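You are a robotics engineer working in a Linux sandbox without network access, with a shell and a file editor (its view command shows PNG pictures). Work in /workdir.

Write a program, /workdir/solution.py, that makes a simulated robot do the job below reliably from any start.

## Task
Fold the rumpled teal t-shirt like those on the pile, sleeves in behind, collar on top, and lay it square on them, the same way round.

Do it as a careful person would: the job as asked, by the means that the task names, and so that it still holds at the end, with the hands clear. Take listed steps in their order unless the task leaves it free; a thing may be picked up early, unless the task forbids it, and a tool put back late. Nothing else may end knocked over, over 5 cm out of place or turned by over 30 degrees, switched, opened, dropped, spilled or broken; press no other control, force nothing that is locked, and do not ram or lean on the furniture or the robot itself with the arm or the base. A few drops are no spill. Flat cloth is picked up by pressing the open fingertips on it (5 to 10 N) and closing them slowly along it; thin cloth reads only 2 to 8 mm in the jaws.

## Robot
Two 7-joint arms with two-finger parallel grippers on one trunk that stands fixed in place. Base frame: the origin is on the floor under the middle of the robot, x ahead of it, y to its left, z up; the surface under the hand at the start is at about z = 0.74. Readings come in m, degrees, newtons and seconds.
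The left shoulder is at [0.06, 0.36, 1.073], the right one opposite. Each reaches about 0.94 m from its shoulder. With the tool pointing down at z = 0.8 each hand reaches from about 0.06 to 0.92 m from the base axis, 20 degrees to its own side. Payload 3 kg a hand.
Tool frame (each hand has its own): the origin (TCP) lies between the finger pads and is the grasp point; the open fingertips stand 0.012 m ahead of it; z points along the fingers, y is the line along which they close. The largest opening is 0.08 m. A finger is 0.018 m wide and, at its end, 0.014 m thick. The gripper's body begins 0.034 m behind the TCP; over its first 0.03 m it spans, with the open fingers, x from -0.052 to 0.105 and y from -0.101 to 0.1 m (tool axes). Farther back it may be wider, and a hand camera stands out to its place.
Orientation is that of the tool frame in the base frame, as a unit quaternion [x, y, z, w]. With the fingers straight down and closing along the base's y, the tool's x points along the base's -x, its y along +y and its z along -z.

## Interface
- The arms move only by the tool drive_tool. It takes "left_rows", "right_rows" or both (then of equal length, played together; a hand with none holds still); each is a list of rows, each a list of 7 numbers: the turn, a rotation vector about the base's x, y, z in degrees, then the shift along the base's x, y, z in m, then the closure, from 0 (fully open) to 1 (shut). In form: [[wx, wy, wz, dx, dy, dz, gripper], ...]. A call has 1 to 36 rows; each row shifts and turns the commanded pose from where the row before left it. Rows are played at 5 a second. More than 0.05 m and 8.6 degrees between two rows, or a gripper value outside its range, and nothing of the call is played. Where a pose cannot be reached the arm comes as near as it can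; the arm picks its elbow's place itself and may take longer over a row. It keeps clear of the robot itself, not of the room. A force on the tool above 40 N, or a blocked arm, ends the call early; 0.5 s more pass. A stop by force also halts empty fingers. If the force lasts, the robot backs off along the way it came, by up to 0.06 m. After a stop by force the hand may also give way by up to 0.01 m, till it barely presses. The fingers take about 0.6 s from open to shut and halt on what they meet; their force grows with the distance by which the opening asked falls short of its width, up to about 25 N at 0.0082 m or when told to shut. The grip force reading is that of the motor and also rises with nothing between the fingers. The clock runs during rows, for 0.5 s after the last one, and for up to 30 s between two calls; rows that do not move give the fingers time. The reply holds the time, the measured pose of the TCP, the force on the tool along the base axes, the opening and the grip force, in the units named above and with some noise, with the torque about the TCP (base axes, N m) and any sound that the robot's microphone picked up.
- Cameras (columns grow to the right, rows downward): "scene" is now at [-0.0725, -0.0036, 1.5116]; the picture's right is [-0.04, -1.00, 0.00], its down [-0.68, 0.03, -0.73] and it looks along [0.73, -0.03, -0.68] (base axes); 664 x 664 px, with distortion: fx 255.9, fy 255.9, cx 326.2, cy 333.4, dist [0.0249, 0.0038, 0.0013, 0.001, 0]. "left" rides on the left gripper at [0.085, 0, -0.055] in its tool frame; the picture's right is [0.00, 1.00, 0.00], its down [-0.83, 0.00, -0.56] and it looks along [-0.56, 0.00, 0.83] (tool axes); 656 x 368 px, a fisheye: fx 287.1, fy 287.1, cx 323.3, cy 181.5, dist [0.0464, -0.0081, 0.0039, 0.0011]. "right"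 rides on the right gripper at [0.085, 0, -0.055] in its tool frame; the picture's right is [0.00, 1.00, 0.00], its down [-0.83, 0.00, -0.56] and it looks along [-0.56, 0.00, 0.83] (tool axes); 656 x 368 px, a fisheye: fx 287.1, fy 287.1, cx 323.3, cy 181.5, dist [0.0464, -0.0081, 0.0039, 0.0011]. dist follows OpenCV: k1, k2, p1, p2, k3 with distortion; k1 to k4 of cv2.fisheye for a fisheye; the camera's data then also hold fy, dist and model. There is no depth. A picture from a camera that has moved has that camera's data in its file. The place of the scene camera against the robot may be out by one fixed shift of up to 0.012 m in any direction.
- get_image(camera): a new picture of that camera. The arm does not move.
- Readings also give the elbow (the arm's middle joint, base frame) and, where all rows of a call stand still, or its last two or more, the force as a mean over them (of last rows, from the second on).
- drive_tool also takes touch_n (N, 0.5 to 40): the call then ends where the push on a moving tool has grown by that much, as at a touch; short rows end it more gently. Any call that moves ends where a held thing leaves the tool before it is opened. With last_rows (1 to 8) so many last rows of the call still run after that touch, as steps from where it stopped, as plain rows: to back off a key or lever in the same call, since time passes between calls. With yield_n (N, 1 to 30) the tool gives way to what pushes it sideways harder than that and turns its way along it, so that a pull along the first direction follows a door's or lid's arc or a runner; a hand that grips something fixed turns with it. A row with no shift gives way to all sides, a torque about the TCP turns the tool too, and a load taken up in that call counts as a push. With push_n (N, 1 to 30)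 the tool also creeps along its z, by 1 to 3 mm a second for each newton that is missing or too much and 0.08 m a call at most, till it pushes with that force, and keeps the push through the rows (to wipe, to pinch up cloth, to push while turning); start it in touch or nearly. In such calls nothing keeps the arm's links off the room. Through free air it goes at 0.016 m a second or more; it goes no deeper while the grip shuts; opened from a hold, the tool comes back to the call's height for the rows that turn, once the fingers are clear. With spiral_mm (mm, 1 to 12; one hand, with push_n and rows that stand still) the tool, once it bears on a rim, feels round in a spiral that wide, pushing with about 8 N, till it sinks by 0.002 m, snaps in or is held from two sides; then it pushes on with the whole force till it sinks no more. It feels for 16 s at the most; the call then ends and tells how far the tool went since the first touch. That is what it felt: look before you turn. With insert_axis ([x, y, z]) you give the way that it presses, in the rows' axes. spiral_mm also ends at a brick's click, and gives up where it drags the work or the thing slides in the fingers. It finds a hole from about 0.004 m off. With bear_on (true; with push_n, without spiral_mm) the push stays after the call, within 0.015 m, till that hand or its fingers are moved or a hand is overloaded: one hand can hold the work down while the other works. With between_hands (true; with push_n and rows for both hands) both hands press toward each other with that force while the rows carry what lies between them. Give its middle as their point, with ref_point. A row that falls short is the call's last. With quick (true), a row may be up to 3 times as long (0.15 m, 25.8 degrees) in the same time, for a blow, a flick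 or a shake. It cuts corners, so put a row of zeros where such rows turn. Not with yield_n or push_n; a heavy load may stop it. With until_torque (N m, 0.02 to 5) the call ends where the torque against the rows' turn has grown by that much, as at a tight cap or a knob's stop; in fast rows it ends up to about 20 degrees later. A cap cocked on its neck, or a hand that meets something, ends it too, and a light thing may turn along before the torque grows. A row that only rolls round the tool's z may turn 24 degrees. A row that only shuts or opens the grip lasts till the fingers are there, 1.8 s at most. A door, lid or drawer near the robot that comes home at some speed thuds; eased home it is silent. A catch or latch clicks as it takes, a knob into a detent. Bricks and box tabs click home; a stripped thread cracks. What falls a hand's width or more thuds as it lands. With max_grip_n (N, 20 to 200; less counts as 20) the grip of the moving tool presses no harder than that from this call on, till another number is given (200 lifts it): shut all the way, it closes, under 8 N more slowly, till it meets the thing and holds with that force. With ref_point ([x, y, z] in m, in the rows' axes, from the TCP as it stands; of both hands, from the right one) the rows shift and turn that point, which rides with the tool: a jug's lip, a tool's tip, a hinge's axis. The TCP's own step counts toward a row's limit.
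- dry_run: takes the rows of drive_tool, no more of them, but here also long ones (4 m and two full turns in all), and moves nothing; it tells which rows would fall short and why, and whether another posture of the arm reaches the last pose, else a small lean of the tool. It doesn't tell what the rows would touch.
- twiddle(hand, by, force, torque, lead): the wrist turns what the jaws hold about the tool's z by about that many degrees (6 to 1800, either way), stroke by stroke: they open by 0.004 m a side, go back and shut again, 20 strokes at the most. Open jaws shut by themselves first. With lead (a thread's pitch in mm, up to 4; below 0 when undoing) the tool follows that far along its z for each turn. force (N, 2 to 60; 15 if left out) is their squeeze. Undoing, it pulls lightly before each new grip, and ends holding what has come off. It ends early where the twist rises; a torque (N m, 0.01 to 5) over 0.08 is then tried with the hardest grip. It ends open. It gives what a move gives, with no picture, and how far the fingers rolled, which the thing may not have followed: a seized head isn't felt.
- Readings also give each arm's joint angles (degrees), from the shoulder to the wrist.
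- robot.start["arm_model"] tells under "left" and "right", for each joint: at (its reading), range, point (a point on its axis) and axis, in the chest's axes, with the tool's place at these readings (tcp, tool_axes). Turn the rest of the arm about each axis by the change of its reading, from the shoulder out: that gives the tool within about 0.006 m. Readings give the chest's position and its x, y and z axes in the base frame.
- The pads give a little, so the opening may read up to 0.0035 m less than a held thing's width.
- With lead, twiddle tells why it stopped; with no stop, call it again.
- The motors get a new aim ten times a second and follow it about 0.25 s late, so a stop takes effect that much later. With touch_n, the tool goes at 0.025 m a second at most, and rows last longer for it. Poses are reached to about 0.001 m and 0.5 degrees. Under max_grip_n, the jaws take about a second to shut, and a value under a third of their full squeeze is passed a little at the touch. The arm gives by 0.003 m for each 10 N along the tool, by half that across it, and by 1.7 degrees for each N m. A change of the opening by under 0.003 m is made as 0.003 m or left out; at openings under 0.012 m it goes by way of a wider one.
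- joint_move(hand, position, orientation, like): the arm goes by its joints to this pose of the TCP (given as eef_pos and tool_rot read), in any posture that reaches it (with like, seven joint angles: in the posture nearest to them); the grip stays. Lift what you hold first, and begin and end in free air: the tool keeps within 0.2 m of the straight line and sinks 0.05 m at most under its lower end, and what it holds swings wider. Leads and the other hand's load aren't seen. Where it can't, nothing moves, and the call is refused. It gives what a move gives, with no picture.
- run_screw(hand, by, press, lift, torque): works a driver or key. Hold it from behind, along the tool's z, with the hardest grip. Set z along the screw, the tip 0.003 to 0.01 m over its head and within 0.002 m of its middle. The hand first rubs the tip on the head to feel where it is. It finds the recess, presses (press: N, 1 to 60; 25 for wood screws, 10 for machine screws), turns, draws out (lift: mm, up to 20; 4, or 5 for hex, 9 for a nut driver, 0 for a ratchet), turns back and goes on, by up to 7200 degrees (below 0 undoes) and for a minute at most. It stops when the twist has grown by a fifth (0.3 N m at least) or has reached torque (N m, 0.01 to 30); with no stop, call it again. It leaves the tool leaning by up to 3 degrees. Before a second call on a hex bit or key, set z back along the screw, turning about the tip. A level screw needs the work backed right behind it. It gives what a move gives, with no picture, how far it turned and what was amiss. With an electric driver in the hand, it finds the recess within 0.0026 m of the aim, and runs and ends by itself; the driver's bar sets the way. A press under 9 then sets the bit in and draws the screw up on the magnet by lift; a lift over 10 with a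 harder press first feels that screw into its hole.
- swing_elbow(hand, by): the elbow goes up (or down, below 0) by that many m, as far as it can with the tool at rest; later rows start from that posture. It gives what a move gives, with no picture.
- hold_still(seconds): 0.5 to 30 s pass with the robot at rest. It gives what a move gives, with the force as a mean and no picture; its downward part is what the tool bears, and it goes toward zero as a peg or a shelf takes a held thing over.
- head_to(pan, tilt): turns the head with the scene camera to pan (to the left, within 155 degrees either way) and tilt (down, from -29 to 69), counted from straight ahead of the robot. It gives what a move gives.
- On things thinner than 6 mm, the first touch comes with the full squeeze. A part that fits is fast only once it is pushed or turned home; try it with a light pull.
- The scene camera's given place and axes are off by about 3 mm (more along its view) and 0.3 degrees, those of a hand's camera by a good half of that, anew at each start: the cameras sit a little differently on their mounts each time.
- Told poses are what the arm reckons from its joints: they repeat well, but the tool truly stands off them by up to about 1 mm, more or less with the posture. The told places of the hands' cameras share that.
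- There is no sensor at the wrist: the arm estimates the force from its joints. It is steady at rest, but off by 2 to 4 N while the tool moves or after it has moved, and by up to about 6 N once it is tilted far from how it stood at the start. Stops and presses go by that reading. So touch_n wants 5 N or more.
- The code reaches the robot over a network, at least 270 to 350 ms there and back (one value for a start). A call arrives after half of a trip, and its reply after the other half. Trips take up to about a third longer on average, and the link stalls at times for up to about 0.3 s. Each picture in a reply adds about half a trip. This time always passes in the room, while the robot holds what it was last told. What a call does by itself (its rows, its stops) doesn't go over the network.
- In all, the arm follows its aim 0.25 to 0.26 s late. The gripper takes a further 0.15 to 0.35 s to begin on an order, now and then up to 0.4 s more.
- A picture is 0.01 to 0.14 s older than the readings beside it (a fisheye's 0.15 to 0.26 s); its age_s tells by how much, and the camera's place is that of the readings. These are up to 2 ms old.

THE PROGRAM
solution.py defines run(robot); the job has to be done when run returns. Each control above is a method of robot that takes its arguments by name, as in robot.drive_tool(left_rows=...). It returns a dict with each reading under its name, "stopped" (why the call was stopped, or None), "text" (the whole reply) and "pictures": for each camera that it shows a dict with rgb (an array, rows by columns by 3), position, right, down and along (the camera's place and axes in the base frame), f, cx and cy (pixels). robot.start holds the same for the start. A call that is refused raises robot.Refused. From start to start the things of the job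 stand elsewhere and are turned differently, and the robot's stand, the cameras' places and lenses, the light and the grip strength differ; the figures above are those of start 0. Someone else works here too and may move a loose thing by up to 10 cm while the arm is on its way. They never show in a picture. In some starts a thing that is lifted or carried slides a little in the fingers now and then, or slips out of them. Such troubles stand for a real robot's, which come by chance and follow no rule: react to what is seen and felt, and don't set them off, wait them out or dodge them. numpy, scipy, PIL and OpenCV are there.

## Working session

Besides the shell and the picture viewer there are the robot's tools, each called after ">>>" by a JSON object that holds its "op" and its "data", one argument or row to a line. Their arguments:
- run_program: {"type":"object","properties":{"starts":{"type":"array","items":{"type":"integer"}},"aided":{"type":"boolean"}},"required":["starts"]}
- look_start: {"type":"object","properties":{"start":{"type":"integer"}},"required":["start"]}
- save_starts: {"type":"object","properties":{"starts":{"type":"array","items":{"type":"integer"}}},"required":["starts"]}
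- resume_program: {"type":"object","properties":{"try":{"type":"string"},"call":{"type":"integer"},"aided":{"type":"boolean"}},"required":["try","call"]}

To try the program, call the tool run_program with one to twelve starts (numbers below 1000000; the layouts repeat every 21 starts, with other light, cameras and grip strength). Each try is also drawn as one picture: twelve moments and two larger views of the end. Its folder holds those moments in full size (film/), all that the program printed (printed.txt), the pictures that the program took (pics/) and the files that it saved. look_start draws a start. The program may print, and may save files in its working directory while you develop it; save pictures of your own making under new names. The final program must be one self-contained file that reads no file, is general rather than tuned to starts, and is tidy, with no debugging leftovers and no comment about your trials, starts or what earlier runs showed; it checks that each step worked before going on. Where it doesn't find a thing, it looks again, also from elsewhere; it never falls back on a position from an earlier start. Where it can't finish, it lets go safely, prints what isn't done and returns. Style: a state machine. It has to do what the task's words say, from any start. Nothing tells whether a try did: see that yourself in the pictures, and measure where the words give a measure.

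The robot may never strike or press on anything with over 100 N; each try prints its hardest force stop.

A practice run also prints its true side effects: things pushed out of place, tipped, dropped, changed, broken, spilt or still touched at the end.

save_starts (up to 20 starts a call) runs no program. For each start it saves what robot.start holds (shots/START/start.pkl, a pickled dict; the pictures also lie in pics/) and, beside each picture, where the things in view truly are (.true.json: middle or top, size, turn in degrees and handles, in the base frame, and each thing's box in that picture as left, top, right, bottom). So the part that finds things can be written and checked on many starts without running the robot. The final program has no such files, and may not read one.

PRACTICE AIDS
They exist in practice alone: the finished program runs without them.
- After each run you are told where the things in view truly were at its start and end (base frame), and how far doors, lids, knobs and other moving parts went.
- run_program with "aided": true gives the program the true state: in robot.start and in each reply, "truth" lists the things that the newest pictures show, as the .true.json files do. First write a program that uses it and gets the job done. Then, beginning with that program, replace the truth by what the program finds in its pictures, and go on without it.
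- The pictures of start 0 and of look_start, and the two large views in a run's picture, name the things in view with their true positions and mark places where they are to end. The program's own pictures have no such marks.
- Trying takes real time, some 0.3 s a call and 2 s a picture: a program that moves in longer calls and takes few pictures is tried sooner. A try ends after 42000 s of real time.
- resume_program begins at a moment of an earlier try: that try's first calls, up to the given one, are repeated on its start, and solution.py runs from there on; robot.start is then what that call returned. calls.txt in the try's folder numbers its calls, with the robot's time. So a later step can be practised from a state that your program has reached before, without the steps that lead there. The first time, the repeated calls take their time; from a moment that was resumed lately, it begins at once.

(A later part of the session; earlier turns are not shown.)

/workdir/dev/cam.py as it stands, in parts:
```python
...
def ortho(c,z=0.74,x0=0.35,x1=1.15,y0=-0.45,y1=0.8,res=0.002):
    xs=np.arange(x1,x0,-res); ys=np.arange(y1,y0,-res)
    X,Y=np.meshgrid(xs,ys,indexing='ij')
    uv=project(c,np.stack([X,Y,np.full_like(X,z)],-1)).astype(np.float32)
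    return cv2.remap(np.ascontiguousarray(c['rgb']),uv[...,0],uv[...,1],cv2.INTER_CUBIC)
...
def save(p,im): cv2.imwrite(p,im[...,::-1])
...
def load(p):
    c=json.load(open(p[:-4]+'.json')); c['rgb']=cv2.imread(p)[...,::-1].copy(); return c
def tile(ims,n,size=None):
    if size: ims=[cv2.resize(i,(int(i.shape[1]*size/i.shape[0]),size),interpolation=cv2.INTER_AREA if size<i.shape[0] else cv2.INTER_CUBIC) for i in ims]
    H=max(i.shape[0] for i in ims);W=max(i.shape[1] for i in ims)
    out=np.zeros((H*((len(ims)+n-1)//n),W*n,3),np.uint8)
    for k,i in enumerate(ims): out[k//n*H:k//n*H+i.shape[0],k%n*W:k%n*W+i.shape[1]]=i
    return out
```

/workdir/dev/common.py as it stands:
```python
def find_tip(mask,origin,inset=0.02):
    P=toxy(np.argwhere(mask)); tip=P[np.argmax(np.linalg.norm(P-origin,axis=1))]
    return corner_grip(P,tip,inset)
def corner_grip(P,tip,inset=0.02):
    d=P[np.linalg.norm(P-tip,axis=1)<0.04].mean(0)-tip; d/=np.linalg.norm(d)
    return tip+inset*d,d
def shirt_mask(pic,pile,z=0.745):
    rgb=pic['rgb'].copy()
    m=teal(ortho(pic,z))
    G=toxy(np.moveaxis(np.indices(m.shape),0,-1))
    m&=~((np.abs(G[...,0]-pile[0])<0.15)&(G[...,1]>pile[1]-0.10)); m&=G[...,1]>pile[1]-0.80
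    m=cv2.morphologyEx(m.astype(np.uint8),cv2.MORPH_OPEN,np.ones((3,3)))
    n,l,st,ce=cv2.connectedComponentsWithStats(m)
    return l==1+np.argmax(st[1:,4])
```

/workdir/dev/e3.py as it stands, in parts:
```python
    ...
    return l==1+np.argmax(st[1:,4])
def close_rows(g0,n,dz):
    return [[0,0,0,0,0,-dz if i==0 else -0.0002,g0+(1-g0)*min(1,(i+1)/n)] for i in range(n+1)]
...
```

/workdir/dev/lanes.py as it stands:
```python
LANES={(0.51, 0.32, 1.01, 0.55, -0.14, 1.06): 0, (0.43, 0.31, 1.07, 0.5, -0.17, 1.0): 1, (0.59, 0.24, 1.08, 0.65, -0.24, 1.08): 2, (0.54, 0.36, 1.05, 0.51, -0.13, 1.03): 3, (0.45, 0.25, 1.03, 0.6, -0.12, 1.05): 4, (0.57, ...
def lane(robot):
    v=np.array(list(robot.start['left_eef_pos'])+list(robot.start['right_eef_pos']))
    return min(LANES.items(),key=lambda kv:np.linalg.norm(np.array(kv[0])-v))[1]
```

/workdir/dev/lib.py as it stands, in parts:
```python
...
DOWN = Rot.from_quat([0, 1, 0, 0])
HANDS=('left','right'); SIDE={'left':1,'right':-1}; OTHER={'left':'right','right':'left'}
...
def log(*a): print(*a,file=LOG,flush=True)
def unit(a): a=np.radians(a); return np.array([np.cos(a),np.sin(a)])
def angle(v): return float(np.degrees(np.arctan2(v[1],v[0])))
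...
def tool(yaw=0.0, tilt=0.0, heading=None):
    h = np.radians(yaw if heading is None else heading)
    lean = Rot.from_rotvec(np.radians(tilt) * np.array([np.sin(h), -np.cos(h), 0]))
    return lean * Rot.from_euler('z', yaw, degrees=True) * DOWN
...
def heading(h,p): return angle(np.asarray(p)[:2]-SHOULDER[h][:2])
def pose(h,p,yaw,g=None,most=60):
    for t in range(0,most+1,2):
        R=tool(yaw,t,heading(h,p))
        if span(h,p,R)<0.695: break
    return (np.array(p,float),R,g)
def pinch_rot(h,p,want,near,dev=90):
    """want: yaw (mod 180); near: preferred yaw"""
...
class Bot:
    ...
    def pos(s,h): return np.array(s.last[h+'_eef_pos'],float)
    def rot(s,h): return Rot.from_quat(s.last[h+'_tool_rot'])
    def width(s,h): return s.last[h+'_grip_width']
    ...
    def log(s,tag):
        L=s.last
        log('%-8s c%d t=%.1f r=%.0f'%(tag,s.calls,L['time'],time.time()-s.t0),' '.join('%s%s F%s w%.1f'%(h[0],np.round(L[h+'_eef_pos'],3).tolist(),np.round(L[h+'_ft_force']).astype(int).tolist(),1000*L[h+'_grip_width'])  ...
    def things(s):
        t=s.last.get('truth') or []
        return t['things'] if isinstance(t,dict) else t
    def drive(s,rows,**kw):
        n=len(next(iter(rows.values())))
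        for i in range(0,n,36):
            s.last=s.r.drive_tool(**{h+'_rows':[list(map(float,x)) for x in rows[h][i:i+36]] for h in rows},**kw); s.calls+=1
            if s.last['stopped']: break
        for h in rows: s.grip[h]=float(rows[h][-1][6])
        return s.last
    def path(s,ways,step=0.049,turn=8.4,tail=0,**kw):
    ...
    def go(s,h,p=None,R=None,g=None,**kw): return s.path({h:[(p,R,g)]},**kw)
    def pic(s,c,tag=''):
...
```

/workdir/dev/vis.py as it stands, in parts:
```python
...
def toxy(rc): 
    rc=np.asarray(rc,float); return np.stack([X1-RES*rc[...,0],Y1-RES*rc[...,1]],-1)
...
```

View /workdir/dev/o.png

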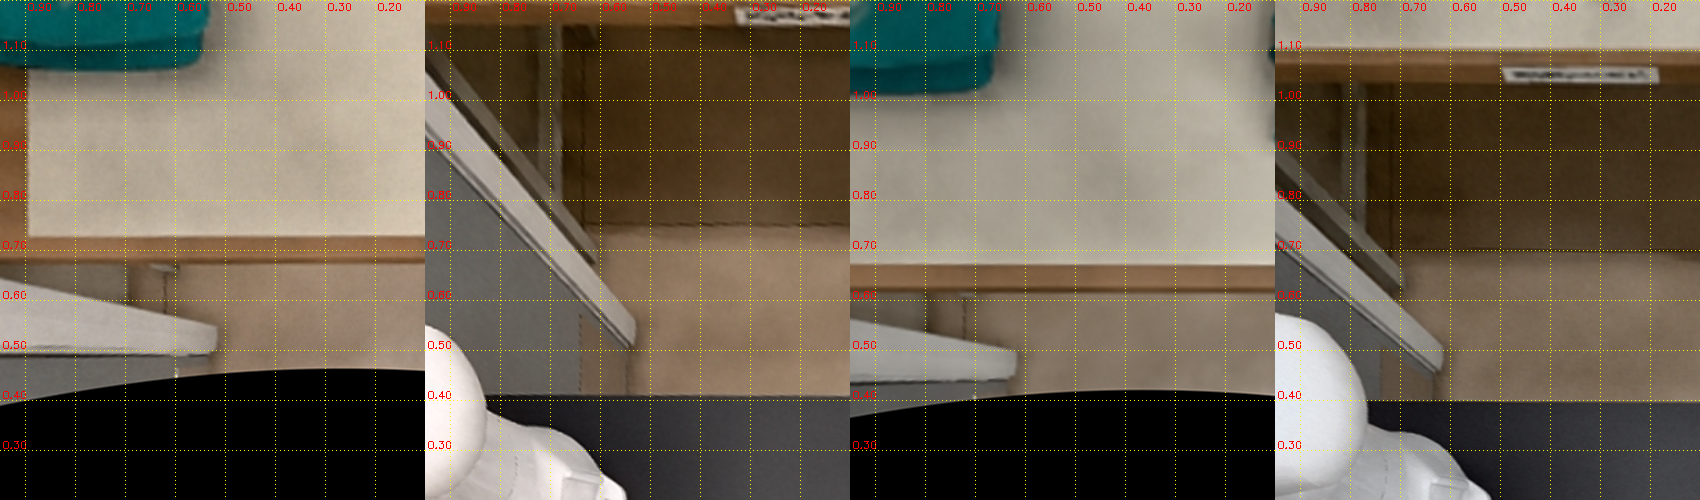

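```bash
cd /workdir/dev
python3 - <<'E'
s=open('e3.py').read()
head=s[:s.index('def close_rows')]
open('common.py','w').write(head)
E
cat > e4.py <<'E'
def closing(kind,g0):
    if kind==0: return [[0,0,0,0,0,-0.0015,1]]
    if kind==1: return [[0,0,0,0.0012*(-1)**i,0,-0.0015*(i==0),g] for i,g in enumerate(list(np.linspace(g0,1,5)[1:])+[1,1])]
    if kind==2: return [[0,0,1.0*(-1)**i,0,0,-0.0015*(i==0),g] for i,g in enumerate(list(np.linspace(g0,1,5)[1:])+[1,1])]
    if kind==3: return [[0,0,0,0,0,-0.0015,g0],[0,0,0,0,0,0,1]]
def run(robot):
    b=Bot(robot); k=lane(robot)
    br=[o for o in b.things() if 'brush' in o['name']][0]['centre']
    pile=np.array([br[0]+0.218,br[1]+0.862]); edge=pile[0]-0.25; yc=pile[1]-0.42
    if k==0:
        b.path({h:[pose(h,[0.55,SIDE[h]*0.25,1.0],0,0)] for h in HANDS})
        def timed(name,rows,**kw):
            b.go('left',g=0.3,tail=3); t=b.last['time']; b.drive({'left':rows},**kw); log(name,len(rows),'dt %.2f'%(b.last['time']-t),b.width('left'))
        for kind in range(4): timed('kind%d'%kind,closing(kind,0.3))
        for d in (0.0003,0.0006,0.001,0.002): timed('dz%g'%d,[[0,0,0,0,0,d,g] for g in (.5,.7,.9,1)])
        for d in (0.1,0.3,0.6): timed('rz%g'%d,[[0,0,d,0,0,0,g] for g in (.5,.7,.9,1)])
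        timed('still',[[0,0,0,0,0,0,0.3]]); timed('move5',[[0,0,0,0,0,0.01,0.3]]*5)
        timed('fast',[[0,0,0,0,-0.049,0,0.3]]*3+[[0,0,0,0,0.049,0,0.3]]*3)
        timed('quick',[[0,0,20,0,0,0.07,0.3]]*2+[[0,0,-20,0,0,-0.07,0.3]]*2,quick=True)
        b.path({h:[pose(h,[0.6,SIDE[h]*0.25,0.95],-SIDE[h]*30,0)] for h in HANDS})
        def dry(P):
            r=robot.dry_run(**{h+'_rows':[list(map(float,[*(P[h][1]*b.rot(h).inv()).as_rotvec(degrees=True),*(np.array(P[h][0])-b.pos(h)),0]))] for h in P})
            t=r['text']
            if 'every row' in t: return 'ok'
            import re
            return ('arm' if 'other arm' in t else 'str' if 'stretched' in t else t[:90])+'/'.join(re.findall(r'short by ([\d.]+)',t))
        for yawmode in ('head','out'):
          for near_tilt in (0,18):
            out=[]
            for th in (-90,-75,-60,-45,-30,30,45,60,75,90):
                d=0.165*np.array([np.sin(np.radians(th)),np.cos(np.radians(th))]); P={}
                for h in HANDS:
                    p=[*(np.array([0.70,0.08*np.sign(th)])+SIDE[h]*d),0.755]
                    far=p[0]>0.7; yaw=heading(h,p) if far or yawmode=='head' else -SIDE[h]*85
                    P[h]=(p,tool(yaw,18 if far else near_tilt))
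                out.append('%d:%s'%(th,dry(P)))
            log('pair',yawmode,near_tilt,*out)
        for x in (0.57,0.8):
          for yaw,t in ((90,0),(90,18),(60,18),(45,18),(20,18)):
            log('close',x,yaw,t,*['%g:%s'%(d,dry({h:([x,SIDE[h]*d/2,0.76],tool(-SIDE[h]*yaw,t)) for h in HANDS})) for d in (0.11,0.13,0.15,0.17,0.2)])
        for x in (0.62,0.72):
          for t in (0,18):
            out=[]
            for th in (-90,-60,-45,-30,30,45,60,90):
                d=0.07*np.array([np.sin(np.radians(th)),np.cos(np.radians(th))])
                out.append('%d:%s'%(th,dry({h:([*(np.array([x,0])+SIDE[h]*d),0.76],tool(-SIDE[h]*90-th,t)) for h in HANDS})))
            log('slant',x,t,*out)
        for x in (0.84,0.86,0.88):
            log('far',x,*['%g:%s'%(d,dry({h:([x,SIDE[h]*d/2,0.775],tool(-SIDE[h]*90,18)*Rot.identity() if 0 else tool(0,30)*DOWN.inv()*tool(-SIDE[h]*90,15)) for h in HANDS})) for d in (0.13,0.15,0.17)])
        return
    T=[o for o in b.things() if 'neck' in o][0]
    b.path({'left':[([edge+0.13,yc,1.1],tool(0,-8),0)],'right':[pose('right',[0.5,-0.33,1.0],40,0)]})
    m=shirt_mask(b.pic('left','heap'),pile,0.752); P=toxy(np.argwhere(m)); c=P.mean(0)
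    tip=P[np.argmax((P-c)@unit(angle(np.array(T['neck'][:2])-c)+60*(k%3)))]; p,d=corner_grip(P,tip,0.015)
    R=tool(*pinch_rot('left',p,angle(d),-30)); g0=0.5
    b.path({'left':[([*p,0.82],R,g0),([*p,0.78],)]}); b.log('above')
    rows=closing(k%4,g0)
    b.drive({'left':[[0,0,0,0,0,-0.005,g0]]*7+rows},touch_n=6,last_rows=len(rows)); b.log('shut%d'%(k%4))
    b.go('left',[*p,0.9]); b.log('lift')
E
cat lib.py vis.py lanes.py common.py e4.py > ../solution.py; python3 fake.py 1 2
```

```text
1 time 10.25
2 time 10.05
```

>>> {"op": "run_program", "data": {
  "starts": [0,1,2,3,4,5,8],
  "aided": true
}}

```text
start 0: the program ran to its end; ended at 115 s after 163 calls; force stops 0; side effects: none; picture: runs/006_start0/film.png
truly, at the start (base frame, m): teal school t-shirt middle [0.711, 0.084, 0.766], its own corners (two of the hem, then the upper outer ends) [[0.727, 0.074, 0.741], [0.704, 0.137, 0.741], [0.689, 0.176, 0.745], [0.763, 0.0, 0.741]], the middle of its top edge [0.731, 0.197, 0.741], 24% lying open; suede brush middle [0.583, -0.375, 0.76], turned 0.0 degrees; folded school t-shirt middle [0.801, 0.487, 0.771], turned -89.0 degrees; folded school t-shirt middle [0.799, 0.49, 0.75], turned -91.0 degrees; dubbin pot middle [0.533, -0.47, 0.762], turned -80.0 degrees
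truly, at the end (base frame, m): teal school t-shirt middle [0.711, 0.084, 0.766], its own corners (two of the hem, then the upper outer ends) [[0.727, 0.074, 0.741], [0.704, 0.137, 0.741], [0.689, 0.176, 0.745], [0.763, 0.0, 0.741]], the middle of its top edge [0.731, 0.197, 0.741], 24% lying open; suede brush middle [0.583, -0.375, 0.76], turned 0.0 degrees; bootlace box middle [0.633, -0.47, 0.755], turned -5.0 degrees; dubbin pot middle [0.533, -0.47, 0.762], turned -80.0 degrees; label feeder middle [0.794, -0.44, 0.777], turned -90.0 degrees; folded school t-shirt middle [0.801, 0.487, 0.771], turned -89.0 degrees; folded school t-shirt middle [0.799, 0.49, 0.75], turned -91.0 degrees; small brown carton left wall middle [0.623, -0.645, 0.748], turned to 2.0 degrees (shut 90.0, open 0.0); small brown carton left bottom flap middle [0.541, -0.645, 0.748], turned to 0.0 degrees (shut 90.0, open 0.0)
truly, parts that move: small brown carton left wall turns from 90 (shut) to 0 (open) degrees: 2 at the start, 2 to 2 on the way, 2 at the end; small brown carton left bottom flap turns from 90 (shut) to 0 (open) degrees: 0 at the start, 0 to 0 on the way, 0 at the end

start 1: the program ran to its end; ended at 12 s after 5 calls; force stops 0; side effects: school tee is still touched; picture: runs/006_start1/film.png
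truly, at the start (base frame, m): teal school t-shirt middle [0.69, 0.098, 0.766], its own corners (two of the hem, then the upper outer ends) [[0.703, 0.085, 0.741], [0.696, 0.151, 0.741], [0.691, 0.193, 0.745], [0.72, 0.004, 0.741]], the middle of its top edge [0.737, 0.203, 0.741], 24% lying open; suede brush middle [0.533, -0.325, 0.76], turned 0.0 degrees; dubbin pot middle [0.483, -0.42, 0.762], turned -80.0 degrees; bootlace box middle [0.583, -0.42, 0.755], turned -5.0 degrees; label feeder middle [0.744, -0.39, 0.777], turned -90.0 degrees
truly, at the end (base frame, m): teal school t-shirt middle [0.673, 0.117, 0.784], its own corners (two of the hem, then the upper outer ends) [[0.626, 0.186, 0.758], [0.63, 0.183, 0.823], [0.664, 0.197, 0.741], [0.71, 0.002, 0.741]], the middle of its top edge [0.739, 0.202, 0.742], 25% lying open; suede brush middle [0.533, -0.325, 0.76], turned 0.0 degrees; dubbin pot middle [0.483, -0.42, 0.762], turned -80.0 degrees; bootlace box middle [0.583, -0.42, 0.755], turned -5.0 degrees; label feeder middle [0.744, -0.39, 0.777], turned -90.0 degrees; small brown carton left bottom flap middle [0.49, -0.595, 0.748], turned to 0.0 degrees (shut 90.0, open 0.0); small brown carton left wall middle [0.573, -0.595, 0.748], turned to 2.0 degrees (shut 90.0, open 0.0); small brown carton front bottom flap middle [0.486, -0.63, 0.742], turned to 0.0 degrees (shut 90.0, open 0.0); small brown carton left top flap middle [0.655, -0.595, 0.748], turned to 0.0 degrees (shut 90.0, open 0.0); small brown carton middle [0.573, -0.63, 0.742], turned -90.0 degrees; folded school t-shirt middle [0.751, 0.537, 0.771], turned -89.0 degrees; small brown carton front top flap middle [0.659, -0.63, 0.742], turned to 0.0 degrees (shut 90.0, open 0.0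); folded school t-shirt middle [0.749, 0.54, 0.75], turned -91.0 degrees
truly, parts that move: small brown carton left bottom flap turns from 90 (shut) to 0 (open) degrees: 0 at the start, 0 to 0 on the way, 0 at the end; small brown carton left wall turns from 90 (shut) to 0 (open) degrees: 2 at the start, 2 to 2 on the way, 2 at the end; small brown carton front bottom flap turns from 90 (shut) to 0 (open) degrees: 0 at the start, 0 to 0 on the way, 0 at the end; small brown carton left top flap turns from 90 (shut) to 0 (open) degrees: 0 at the start, 0 to 0 on the way, 0 at the end; small brown carton front top flap turns from 90 (shut) to 0 (open) degrees: 0 at the start, 0 to 0 on the way, 0 at the end

start 2: the program ran to its end; ended at 12 s after 5 calls; force stops 0; side effects: school tee is still touched; picture: runs/006_start2/film.png
truly, at the start (base frame, m): teal school t-shirt middle [0.709, -0.014, 0.766], its own corners (two of the hem, then the upper outer ends) [[0.724, -0.025, 0.741], [0.707, 0.04, 0.741], [0.695, 0.08, 0.745], [0.753, -0.102, 0.741]], the middle of its top edge [0.739, 0.097, 0.741], 24% lying open; suede brush middle [0.533, -0.425, 0.76], turned 0.0 degrees; folded school t-shirt middle [0.751, 0.437, 0.771], turned -89.0 degrees; label feeder middle [0.744, -0.49, 0.777], turned -90.0 degrees; folded school t-shirt middle [0.749, 0.44, 0.75], turned -91.0 degrees; bootlace box middle [0.583, -0.52, 0.755], turned -5.0 degrees
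truly, at the end (base frame, m): teal school t-shirt middle [0.677, -0.013, 0.791], its own corners (two of the hem, then the upper outer ends) [[0.645, 0.017, 0.753], [0.615, 0.031, 0.77], [0.657, 0.081, 0.741], [0.714, -0.114, 0.741]], the middle of its top edge [0.741, 0.102, 0.742], 24% lying open; suede brush middle [0.533, -0.425, 0.76], turned 0.0 degrees; dubbin pot middle [0.483, -0.52, 0.762], turned -80.0 degrees; bootlace box middle [0.583, -0.52, 0.755], turned -5.0 degrees; label feeder middle [0.744, -0.49, 0.777], turned -90.0 degrees; small brown carton left bottom flap middle [0.49, -0.695, 0.748], turned to 0.0 degrees (shut 90.0, open 0.0); small brown carton left wall middle [0.573, -0.695, 0.748], turned to 2.0 degrees (shut 90.0, open 0.0)
truly, parts that move: small brown carton left bottom flap turns from 90 (shut) to 0 (open) degrees: 0 at the start, 0 to 0 on the way, 0 at the end; small brown carton left wall turns from 90 (shut) to 0 (open) degrees: 2 at the start, 2 to 2 on the way, 2 at the end

start 3: the program ran to its end; ended at 12 s after 5 calls; force stops 0; side effects: school tee is still touched; picture: runs/006_start3/film.png
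truly, at the start (base frame, m): teal school t-shirt middle [0.695, 0.164, 0.766], its own corners (two of the hem, then the upper outer ends) [[0.714, 0.165, 0.741], [0.66, 0.204, 0.741], [0.625, 0.228, 0.745], [0.785, 0.124, 0.741]], the middle of its top edge [0.648, 0.269, 0.741], 24% lying open; suede brush middle [0.533, -0.325, 0.76], turned 0.0 degrees; dubbin pot middle [0.483, -0.42, 0.762], turned -80.0 degrees; folded school t-shirt middle [0.751, 0.537, 0.771], turned -89.0 degrees; bootlace box middle [0.583, -0.42, 0.755], turned -5.0 degrees; folded school t-shirt middle [0.749, 0.54, 0.75], turned -91.0 degrees; label feeder middle [0.744, -0.39, 0.777], turned -90.0 degrees
truly, at the end (base frame, m): teal school t-shirt middle [0.681, 0.177, 0.794], its own corners (two of the hem, then the upper outer ends) [[0.71, 0.169, 0.741], [0.65, 0.205, 0.741], [0.603, 0.231, 0.744], [0.775, 0.156, 0.741]], the middle of its top edge [0.621, 0.25, 0.875], 22% lying open; suede brush middle [0.533, -0.325, 0.76], turned 0.0 degrees; dubbin pot middle [0.483, -0.42, 0.762], turned -80.0 degrees; bootlace box middle [0.583, -0.42, 0.755], turned -5.0 degrees; folded school t-shirt middle [0.751, 0.537, 0.771], turned -89.0 degrees; label feeder middle [0.744, -0.39, 0.777], turned -90.0 degrees; folded school t-shirt middle [0.749, 0.54, 0.75], turned -91.0 degrees; small brown carton left bottom flap middle [0.49, -0.595, 0.748], turned to 0.0 degrees (shut 90.0, open 0.0); small brown carton left wall middle [0.573, -0.595, 0.748], turned to 2.0 degrees (shut 90.0, open 0.0); small brown carton front bottom flap middle [0.486, -0.63, 0.742], turned to 0.0 degrees (shut 90.0, open 0.0); small brown carton left top flap middle [0.655, -0.595, 0.748], turned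 to 0.0 degrees (shut 90.0, open 0.0); small brown carton middle [0.573, -0.63, 0.742], turned -90.0 degrees; small brown carton front top flap middle [0.659, -0.63, 0.742], turned to 0.0 degrees (shut 90.0, open 0.0)
truly, parts that move: small brown carton left bottom flap turns from 90 (shut) to 0 (open) degrees: 0 at the start, 0 to 0 on the way, 0 at the end; small brown carton left wall turns from 90 (shut) to 0 (open) degrees: 2 at the start, 2 to 2 on the way, 2 at the end; small brown carton front bottom flap turns from 90 (shut) to 0 (open) degrees: 0 at the start, 0 to 0 on the way, 0 at the end; small brown carton left top flap turns from 90 (shut) to 0 (open) degrees: 0 at the start, 0 to 0 on the way, 0 at the end; small brown carton front top flap turns from 90 (shut) to 0 (open) degrees: 0 at the start, 0 to 0 on the way, 0 at the end

start 4: the program ran to its end; ended at 12 s after 5 calls; force stops 0; side effects: school tee is still touched; picture: runs/006_start4/film.png
truly, at the start (base frame, m): teal school t-shirt middle [0.669, 0.072, 0.766], its own corners (two of the hem, then the upper outer ends) [[0.683, 0.059, 0.741], [0.675, 0.125, 0.741], [0.669, 0.167, 0.745], [0.701, -0.021, 0.741]], the middle of its top edge [0.714, 0.178, 0.741], 24% lying open; suede brush middle [0.533, -0.325, 0.76], turned 0.0 degrees; label feeder middle [0.744, -0.39, 0.777], turned -90.0 degrees; bootlace box middle [0.583, -0.42, 0.755], turned -5.0 degrees; dubbin pot middle [0.483, -0.42, 0.762], turned -80.0 degrees
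truly, at the end (base frame, m): teal school t-shirt middle [0.654, 0.09, 0.782], its own corners (two of the hem, then the upper outer ends) [[0.617, 0.156, 0.752], [0.624, 0.161, 0.825], [0.639, 0.172, 0.741], [0.694, -0.024, 0.741]], the middle of its top edge [0.716, 0.177, 0.742], 24% lying open; suede brush middle [0.533, -0.325, 0.76], turned 0.0 degrees; dubbin pot middle [0.483, -0.42, 0.762], turned -80.0 degrees; bootlace box middle [0.583, -0.42, 0.755], turned -5.0 degrees; label feeder middle [0.744, -0.39, 0.777], turned -90.0 degrees; small brown carton left bottom flap middle [0.49, -0.595, 0.748], turned to 0.0 degrees (shut 90.0, open 0.0); small brown carton left wall middle [0.573, -0.595, 0.748], turned to 2.0 degrees (shut 90.0, open 0.0); small brown carton front bottom flap middle [0.486, -0.63, 0.742], turned to 0.0 degrees (shut 90.0, open 0.0); small brown carton left top flap middle [0.655, -0.595, 0.748], turned to 0.0 degrees (shut 90.0, open 0.0); small brown carton middle [0.573, -0.63, 0.742], turned -90.0 degrees; small brown carton front top flap middle [0.659, -0.63, 0.742], turned to 0.0 degrees (shut 90.0, open 0.0)
truly, parts that move: small brown carton left bottom flap turns from 90 (shut) to 0 (open) degrees: 0 at the start, 0 to 0 on the way, 0 at the end; small brown carton left wall turns from 90 (shut) to 0 (open) degrees: 2 at the start, 2 to 2 on the way, 2 at the end; small brown carton front bottom flap turns from 90 (shut) to 0 (open) degrees: 0 at the start, 0 to 0 on the way, 0 at the end; small brown carton left top flap turns from 90 (shut) to 0 (open) degrees: 0 at the start, 0 to 0 on the way, 0 at the end; small brown carton front top flap turns from 90 (shut) to 0 (open) degrees: 0 at the start, 0 to 0 on the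 way, 0 at the end

start 5: the program ran to its end; ended at 11 s after 5 calls; force stops 0; side effects: school tee is still touched; picture: runs/006_start5/film.png
truly, at the start (base frame, m): teal school t-shirt middle [0.658, 0.116, 0.766], its own corners (two of the hem, then the upper outer ends) [[0.676, 0.11, 0.741], [0.64, 0.166, 0.741], [0.616, 0.201, 0.745], [0.727, 0.045, 0.741]], the middle of its top edge [0.653, 0.231, 0.741], 24% lying open; folded school t-shirt middle [0.751, 0.487, 0.771], turned -89.0 degrees; suede brush middle [0.533, -0.375, 0.76], turned 0.0 degrees; folded school t-shirt middle [0.749, 0.49, 0.75], turned -91.0 degrees; dubbin pot middle [0.483, -0.47, 0.762], turned -80.0 degrees; bootlace box middle [0.583, -0.47, 0.755], turned -5.0 degrees; label feeder middle [0.744, -0.44, 0.777], turned -90.0 degrees
truly, at the end (base frame, m): teal school t-shirt middle [0.628, 0.105, 0.783], its own corners (two of the hem, then the upper outer ends) [[0.575, 0.127, 0.742], [0.556, 0.147, 0.769], [0.59, 0.195, 0.741], [0.704, 0.025, 0.741]], the middle of its top edge [0.652, 0.234, 0.742], 24% lying open; suede brush middle [0.533, -0.375, 0.76], turned 0.0 degrees; dubbin pot middle [0.483, -0.47, 0.762], turned -80.0 degrees; bootlace box middle [0.583, -0.47, 0.755], turned -5.0 degrees; label feeder middle [0.744, -0.44, 0.777], turned -90.0 degrees; small brown carton left bottom flap middle [0.49, -0.645, 0.748], turned to 0.0 degrees (shut 90.0, open 0.0); small brown carton left wall middle [0.573, -0.645, 0.748], turned to 2.0 degrees (shut 90.0, open 0.0); small brown carton left top flap middle [0.655, -0.645, 0.748], turned to 0.0 degrees (shut 90.0, open 0.0); small brown carton front bottom flap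 middle [0.486, -0.68, 0.742], turned to 0.0 degrees (shut 90.0, open 0.0); small brown carton middle [0.573, -0.68, 0.742], turned -90.0 degrees
truly, parts that move: small brown carton left bottom flap turns from 90 (shut) to 0 (open) degrees: 0 at the start, 0 to 0 on the way, 0 at the end; small brown carton left wall turns from 90 (shut) to 0 (open) degrees: 2 at the start, 2 to 2 on the way, 2 at the end; small brown carton left top flap turns from 90 (shut) to 0 (open) degrees: 0 at the start, 0 to 0 on the way, 0 at the end; small brown carton front bottom flap turns from 90 (shut) to 0 (open) degrees: 0 at the start, 0 to 0 on the way, 0 at the end

start 8: the program ran to its end; ended at 10 s after 5 calls; force stops 0; side effects: school tee is still touched; picture: runs/006_start8/film.png
truly, at the start (base frame, m): teal school t-shirt middle [0.687, -0.037, 0.766], its own corners (two of the hem, then the upper outer ends) [[0.703, -0.047, 0.741], [0.679, 0.016, 0.741], [0.663, 0.055, 0.745], [0.74, -0.12, 0.741]], the middle of its top edge [0.704, 0.076, 0.741], 24% lying open; suede brush middle [0.533, -0.425, 0.76], turned 0.0 degrees; folded school t-shirt middle [0.751, 0.437, 0.771], turned -89.0 degrees; folded school t-shirt middle [0.749, 0.44, 0.75], turned -91.0 degrees; bootlace box middle [0.583, -0.52, 0.755], turned -5.0 degrees; dubbin pot middle [0.483, -0.52, 0.762], turned -80.0 degrees; label feeder middle [0.744, -0.49, 0.777], turned -90.0 degrees
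truly, at the end (base frame, m): teal school t-shirt middle [0.656, -0.049, 0.804], its own corners (two of the hem, then the upper outer ends) [[0.638, -0.056, 0.764], [0.586, -0.02, 0.767], [0.611, 0.02, 0.741], [0.706, -0.136, 0.741]], the middle of its top edge [0.699, 0.075, 0.742], 22% lying open; suede brush middle [0.533, -0.425, 0.76], turned 0.0 degrees; dubbin pot middle [0.483, -0.52, 0.762], turned -80.0 degrees; bootlace box middle [0.583, -0.52, 0.755], turned -5.0 degrees; label feeder middle [0.744, -0.49, 0.777], turned -90.0 degrees; small brown carton left bottom flap middle [0.49, -0.695, 0.748], turned to 0.0 degrees (shut 90.0, open 0.0); small brown carton left wall middle [0.573, -0.695, 0.748], turned to 2.0 degrees (shut 90.0, open 0.0)
truly, parts that move: small brown carton left bottom flap turns from 90 (shut) to 0 (open) degrees: 0 at the start, 0 to 0 on the way, 0 at the end; small brown carton left wall turns from 90 (shut) to 0 (open) degrees: 2 at the start, 2 to 2 on the way, 2 at the end
```

```bash
cd /workdir; cat runs/006_start0/log.txt | cut -c1-250; for k in 1 2 3 4 5 8; do cut -c1-75 runs/006_start$k/log.txt; done
```

```text
kind0 1 dt 1.80 0.0
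kind1 6 dt 2.10 0.0
kind2 6 dt 2.10 0.0
kind3 2 dt 2.00 0.0
dz0.0003 4 dt 2.40 0.0
dz0.0006 4 dt 2.40 0.0
dz0.001 4 dt 1.80 0.0
dz0.002 4 dt 1.60 0.0
rz0.1 4 dt 1.70 0.0
rz0.3 4 dt 1.70 0.0
rz0.6 4 dt 1.70 0.0
still 1 dt 1.10 0.0556
move5 5 dt 2.00 0.0556
fast 6 dt 2.10 0.0556
quick 4 dt 1.90 0.0556
pair head 0 -90:arm0.039 -75:ok -60:ok -45:ok -30:ok 30:ok 45:ok 60:ok 75:ok 90:ok
pair head 18 -90:ok -75:ok -60:ok -45:ok -30:ok 30:ok 45:ok 60:ok 75:ok 90:ok
pair out 0 -90:arm0.039 -75:ok -60:ok -45:ok -30:ok 30:ok 45:ok 60:ok 75:ok 90:ok
pair out 18 -90:ok -75:ok -60:ok -45:ok -30:ok 30:ok 45:ok 60:ok 75:ok 90:ok
close 0.57 90 0 0.11:ok 0.13:ok 0.15:ok 0.17:ok 0.2:ok
close 0.57 90 18 0.11:ok 0.13:ok 0.15:ok 0.17:ok 0.2:ok
close 0.57 60 18 0.11:ok 0.13:ok 0.15:ok 0.17:ok 0.2:ok
close 0.57 45 18 0.11:ok 0.13:ok 0.15:ok 0.17:ok 0.2:ok
close 0.57 20 18 0.11:ok 0.13:ok 0.15:ok 0.17:ok 0.2:ok
close 0.8 90 0 0.11:arm0.022/0.011 0.13:arm0.012/0.012 0.15:arm0.011 0.17:ok 0.2:ok
close 0.8 90 18 0.11:ok 0.13:ok 0.15:ok 0.17:ok 0.2:ok
close 0.8 60 18 0.11:ok 0.13:ok 0.15:ok 0.17:ok 0.2:ok
close 0.8 45 18 0.11:ok 0.13:ok 0.15:ok 0.17:ok 0.2:ok
close 0.8 20 18 0.11:ok 0.13:ok 0.15:ok 0.17:ok 0.2:ok
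slant 0.62 0 -90:arm0.063 -60:arm0.028 -45:arm0.007 -30:ok 30:ok 45:ok 60:ok 90:ok
slant 0.62 18 -90:ok -60:ok -45:ok -30:ok 30:ok 45:ok 60:ok 90:ok
slant 0.72 0 -90:arm0.065/0.055 -60:arm0.017 -45:arm0.012 -30:ok 30:ok 45:ok 60:arm0.017/0.012 90:str0.017
slant 0.72 18 -90:str0.074 -60:str0.03 -45:ok -30:ok 30:ok 45:ok 60:str0.029 90:str0.074
far 0.84 0.13:ok 0.15:ok 0.17:ok
far 0.86 0.13:ok 0.15:ok 0.17:ok
far 0.88 0.13:ok 0.15:ok 0.17:ok
above    c3 t=6.4 r=46 l[0.612,0.161,0.78] F[2,-1,2] w40.2 r[0.5,-0.328,1.0
shut1    c4 t=10.3 r=175 l[0.612,0.161,0.756] F[2,-1,6] w4.7 r[0.5,-0.328,1
lift     c5 t=11.9 r=227 l[0.609,0.162,0.898] F[2,-2,1] w4.7 r[0.5,-0.328,1
above    c3 t=6.0 r=48 l[0.623,-0.036,0.779] F[3,0,4] w40.0 r[0.5,-0.329,1.
shut2    c4 t=10.5 r=225 l[0.623,-0.037,0.757] F[1,0,7] w4.5 r[0.5,-0.329,1
lift     c5 t=12.2 r=285 l[0.622,-0.036,0.898] F[1,1,4] w4.3 r[0.5,-0.329,1
above    c3 t=5.4 r=24 l[0.618,0.26,0.78] F[0,0,1] w39.9 r[0.5,-0.33,1.0] F
shut3    c4 t=10.1 r=165 l[0.619,0.26,0.754] F[-1,0,6] w3.9 r[0.5,-0.33,1.0
lift     c5 t=11.8 r=233 l[0.618,0.26,0.898] F[0,0,-1] w3.9 r[0.5,-0.33,1.0
above    c3 t=5.6 r=28 l[0.592,0.134,0.779] F[-1,2,-1] w40.0 r[0.5,-0.33,1.
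shut0    c4 t=9.2 r=134 l[0.593,0.133,0.756] F[-1,-1,6] w11.9 r[0.5,-0.33,1
lift     c5 t=11.4 r=222 l[0.593,0.134,0.897] F[0,1,-3] w4.8 r[0.5,-0.33,1.
above    c3 t=5.0 r=27 l[0.582,0.068,0.779] F[-2,1,2] w40.0 r[0.499,-0.33,1
shut1    c4 t=9.3 r=177 l[0.584,0.068,0.758] F[2,0,1] w4.6 r[0.5,-0.33,1.0]
lift     c5 t=10.8 r=231 l[0.581,0.069,0.899] F[1,1,0] w4.6 r[0.5,-0.33,1.0
above    c3 t=5.1 r=30 l[0.606,-0.072,0.78] F[-1,-1,0] w40.0 r[0.5,-0.33,1.
shut0    c4 t=8.4 r=143 l[0.607,-0.073,0.758] F[-2,0,7] w5.5 r[0.5,-0.33,1.
lift     c5 t=10.0 r=213 l[0.605,-0.072,0.898] F[-3,0,-1] w4.6 r[0.5,-0.329
```

```bash
cd /workdir/dev
python3 -c "
from cam import *
ims=[]
for k in range(11):
    d=f'../runs/005_start{k}/'
    p=sorted(glob.glob(d+'p02*.png'))[0]; c=load(p)
    if k>6: continue
    im=ortho(c,0.745,0.5,0.86,-0.32,0.42,0.0015)
    for o in c['truth']:
        if 'neck' in o:
            for q,n in zip(o['own_corners']+[o['neck']],'HHSSN'):
                cv2.putText(im,n,(int((0.42-q[1])/0.0015)-5,int((0.86-q[0])/0.0015)+5),0,0.5,(255,0,0),2)
    L=[l for l in open(d+'log.txt') if 'length' in l][0]
    cv2.putText(im,str(k)+L.strip(),(5,20),0,0.6,(255,0,255),2); ims.append(im)
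save('o.png',tile(ims,4))
"
```

```text
(no output)
```

View /workdir/dev/o.png

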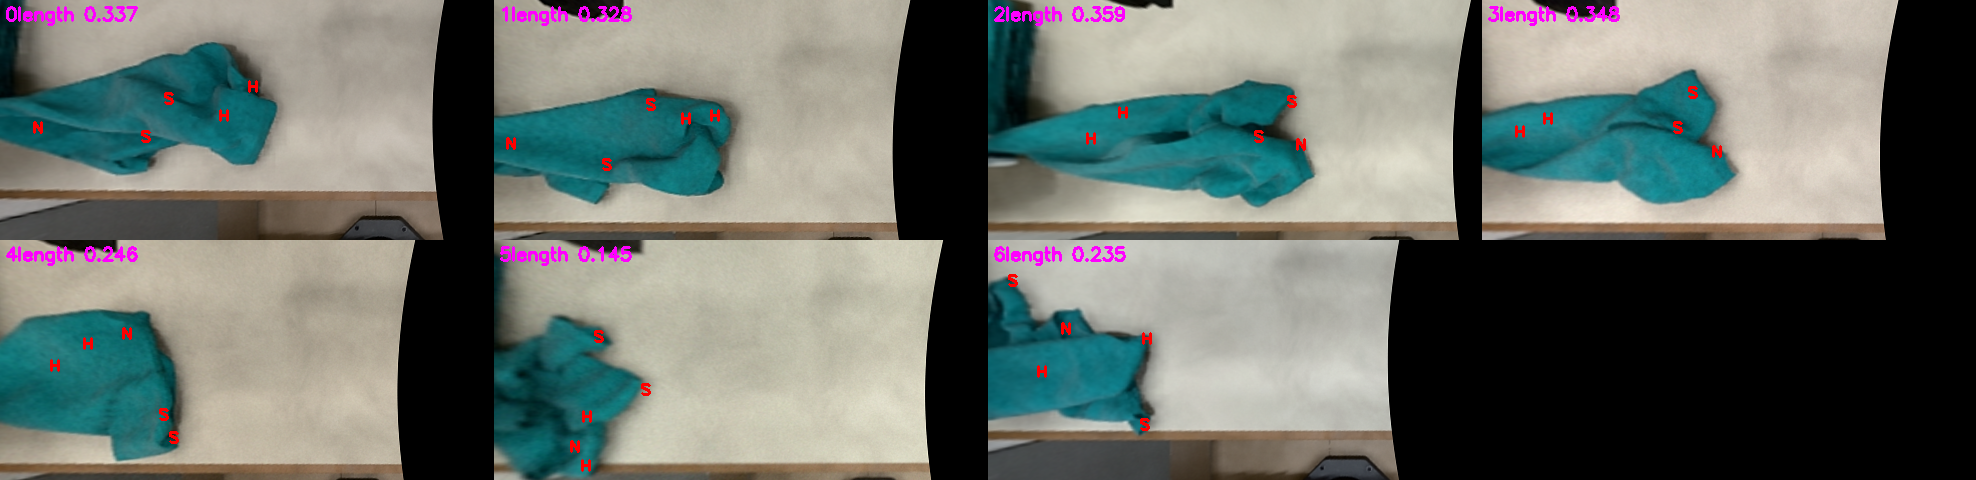

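```bash
cd /workdir; ls; ls dev runs; wc -l dev/*.py
```

```text
dev
pics
runs
shots
solution.py
start0
dev:
cam.py
common.py
e1.py
e2.py
e3.py
e4.py
fake.py
lanes.py
lib.py
o.png
v0.py
vis.py

runs:
003_start0
004_start0
004_start1
004_start10
004_start11
004_start2
004_start3
004_start4
004_start5
004_start6
004_start7
004_start8
004_start9
005_start0
005_start1
005_start10
005_start11
005_start2
005_start3
005_start4
005_start5
005_start6
005_start7
005_start8
005_start9
006_start0
006_start1
006_start2
006_start3
006_start4
006_start5
006_start8
   40 dev/cam.py
   14 dev/common.py
   17 dev/e1.py
   24 dev/e2.py
   94 dev/e3.py
   59 dev/e4.py
   31 dev/fake.py
    4 dev/lanes.py
   94 dev/lib.py
   12 dev/v0.py
   29 dev/vis.py
  418 total
```

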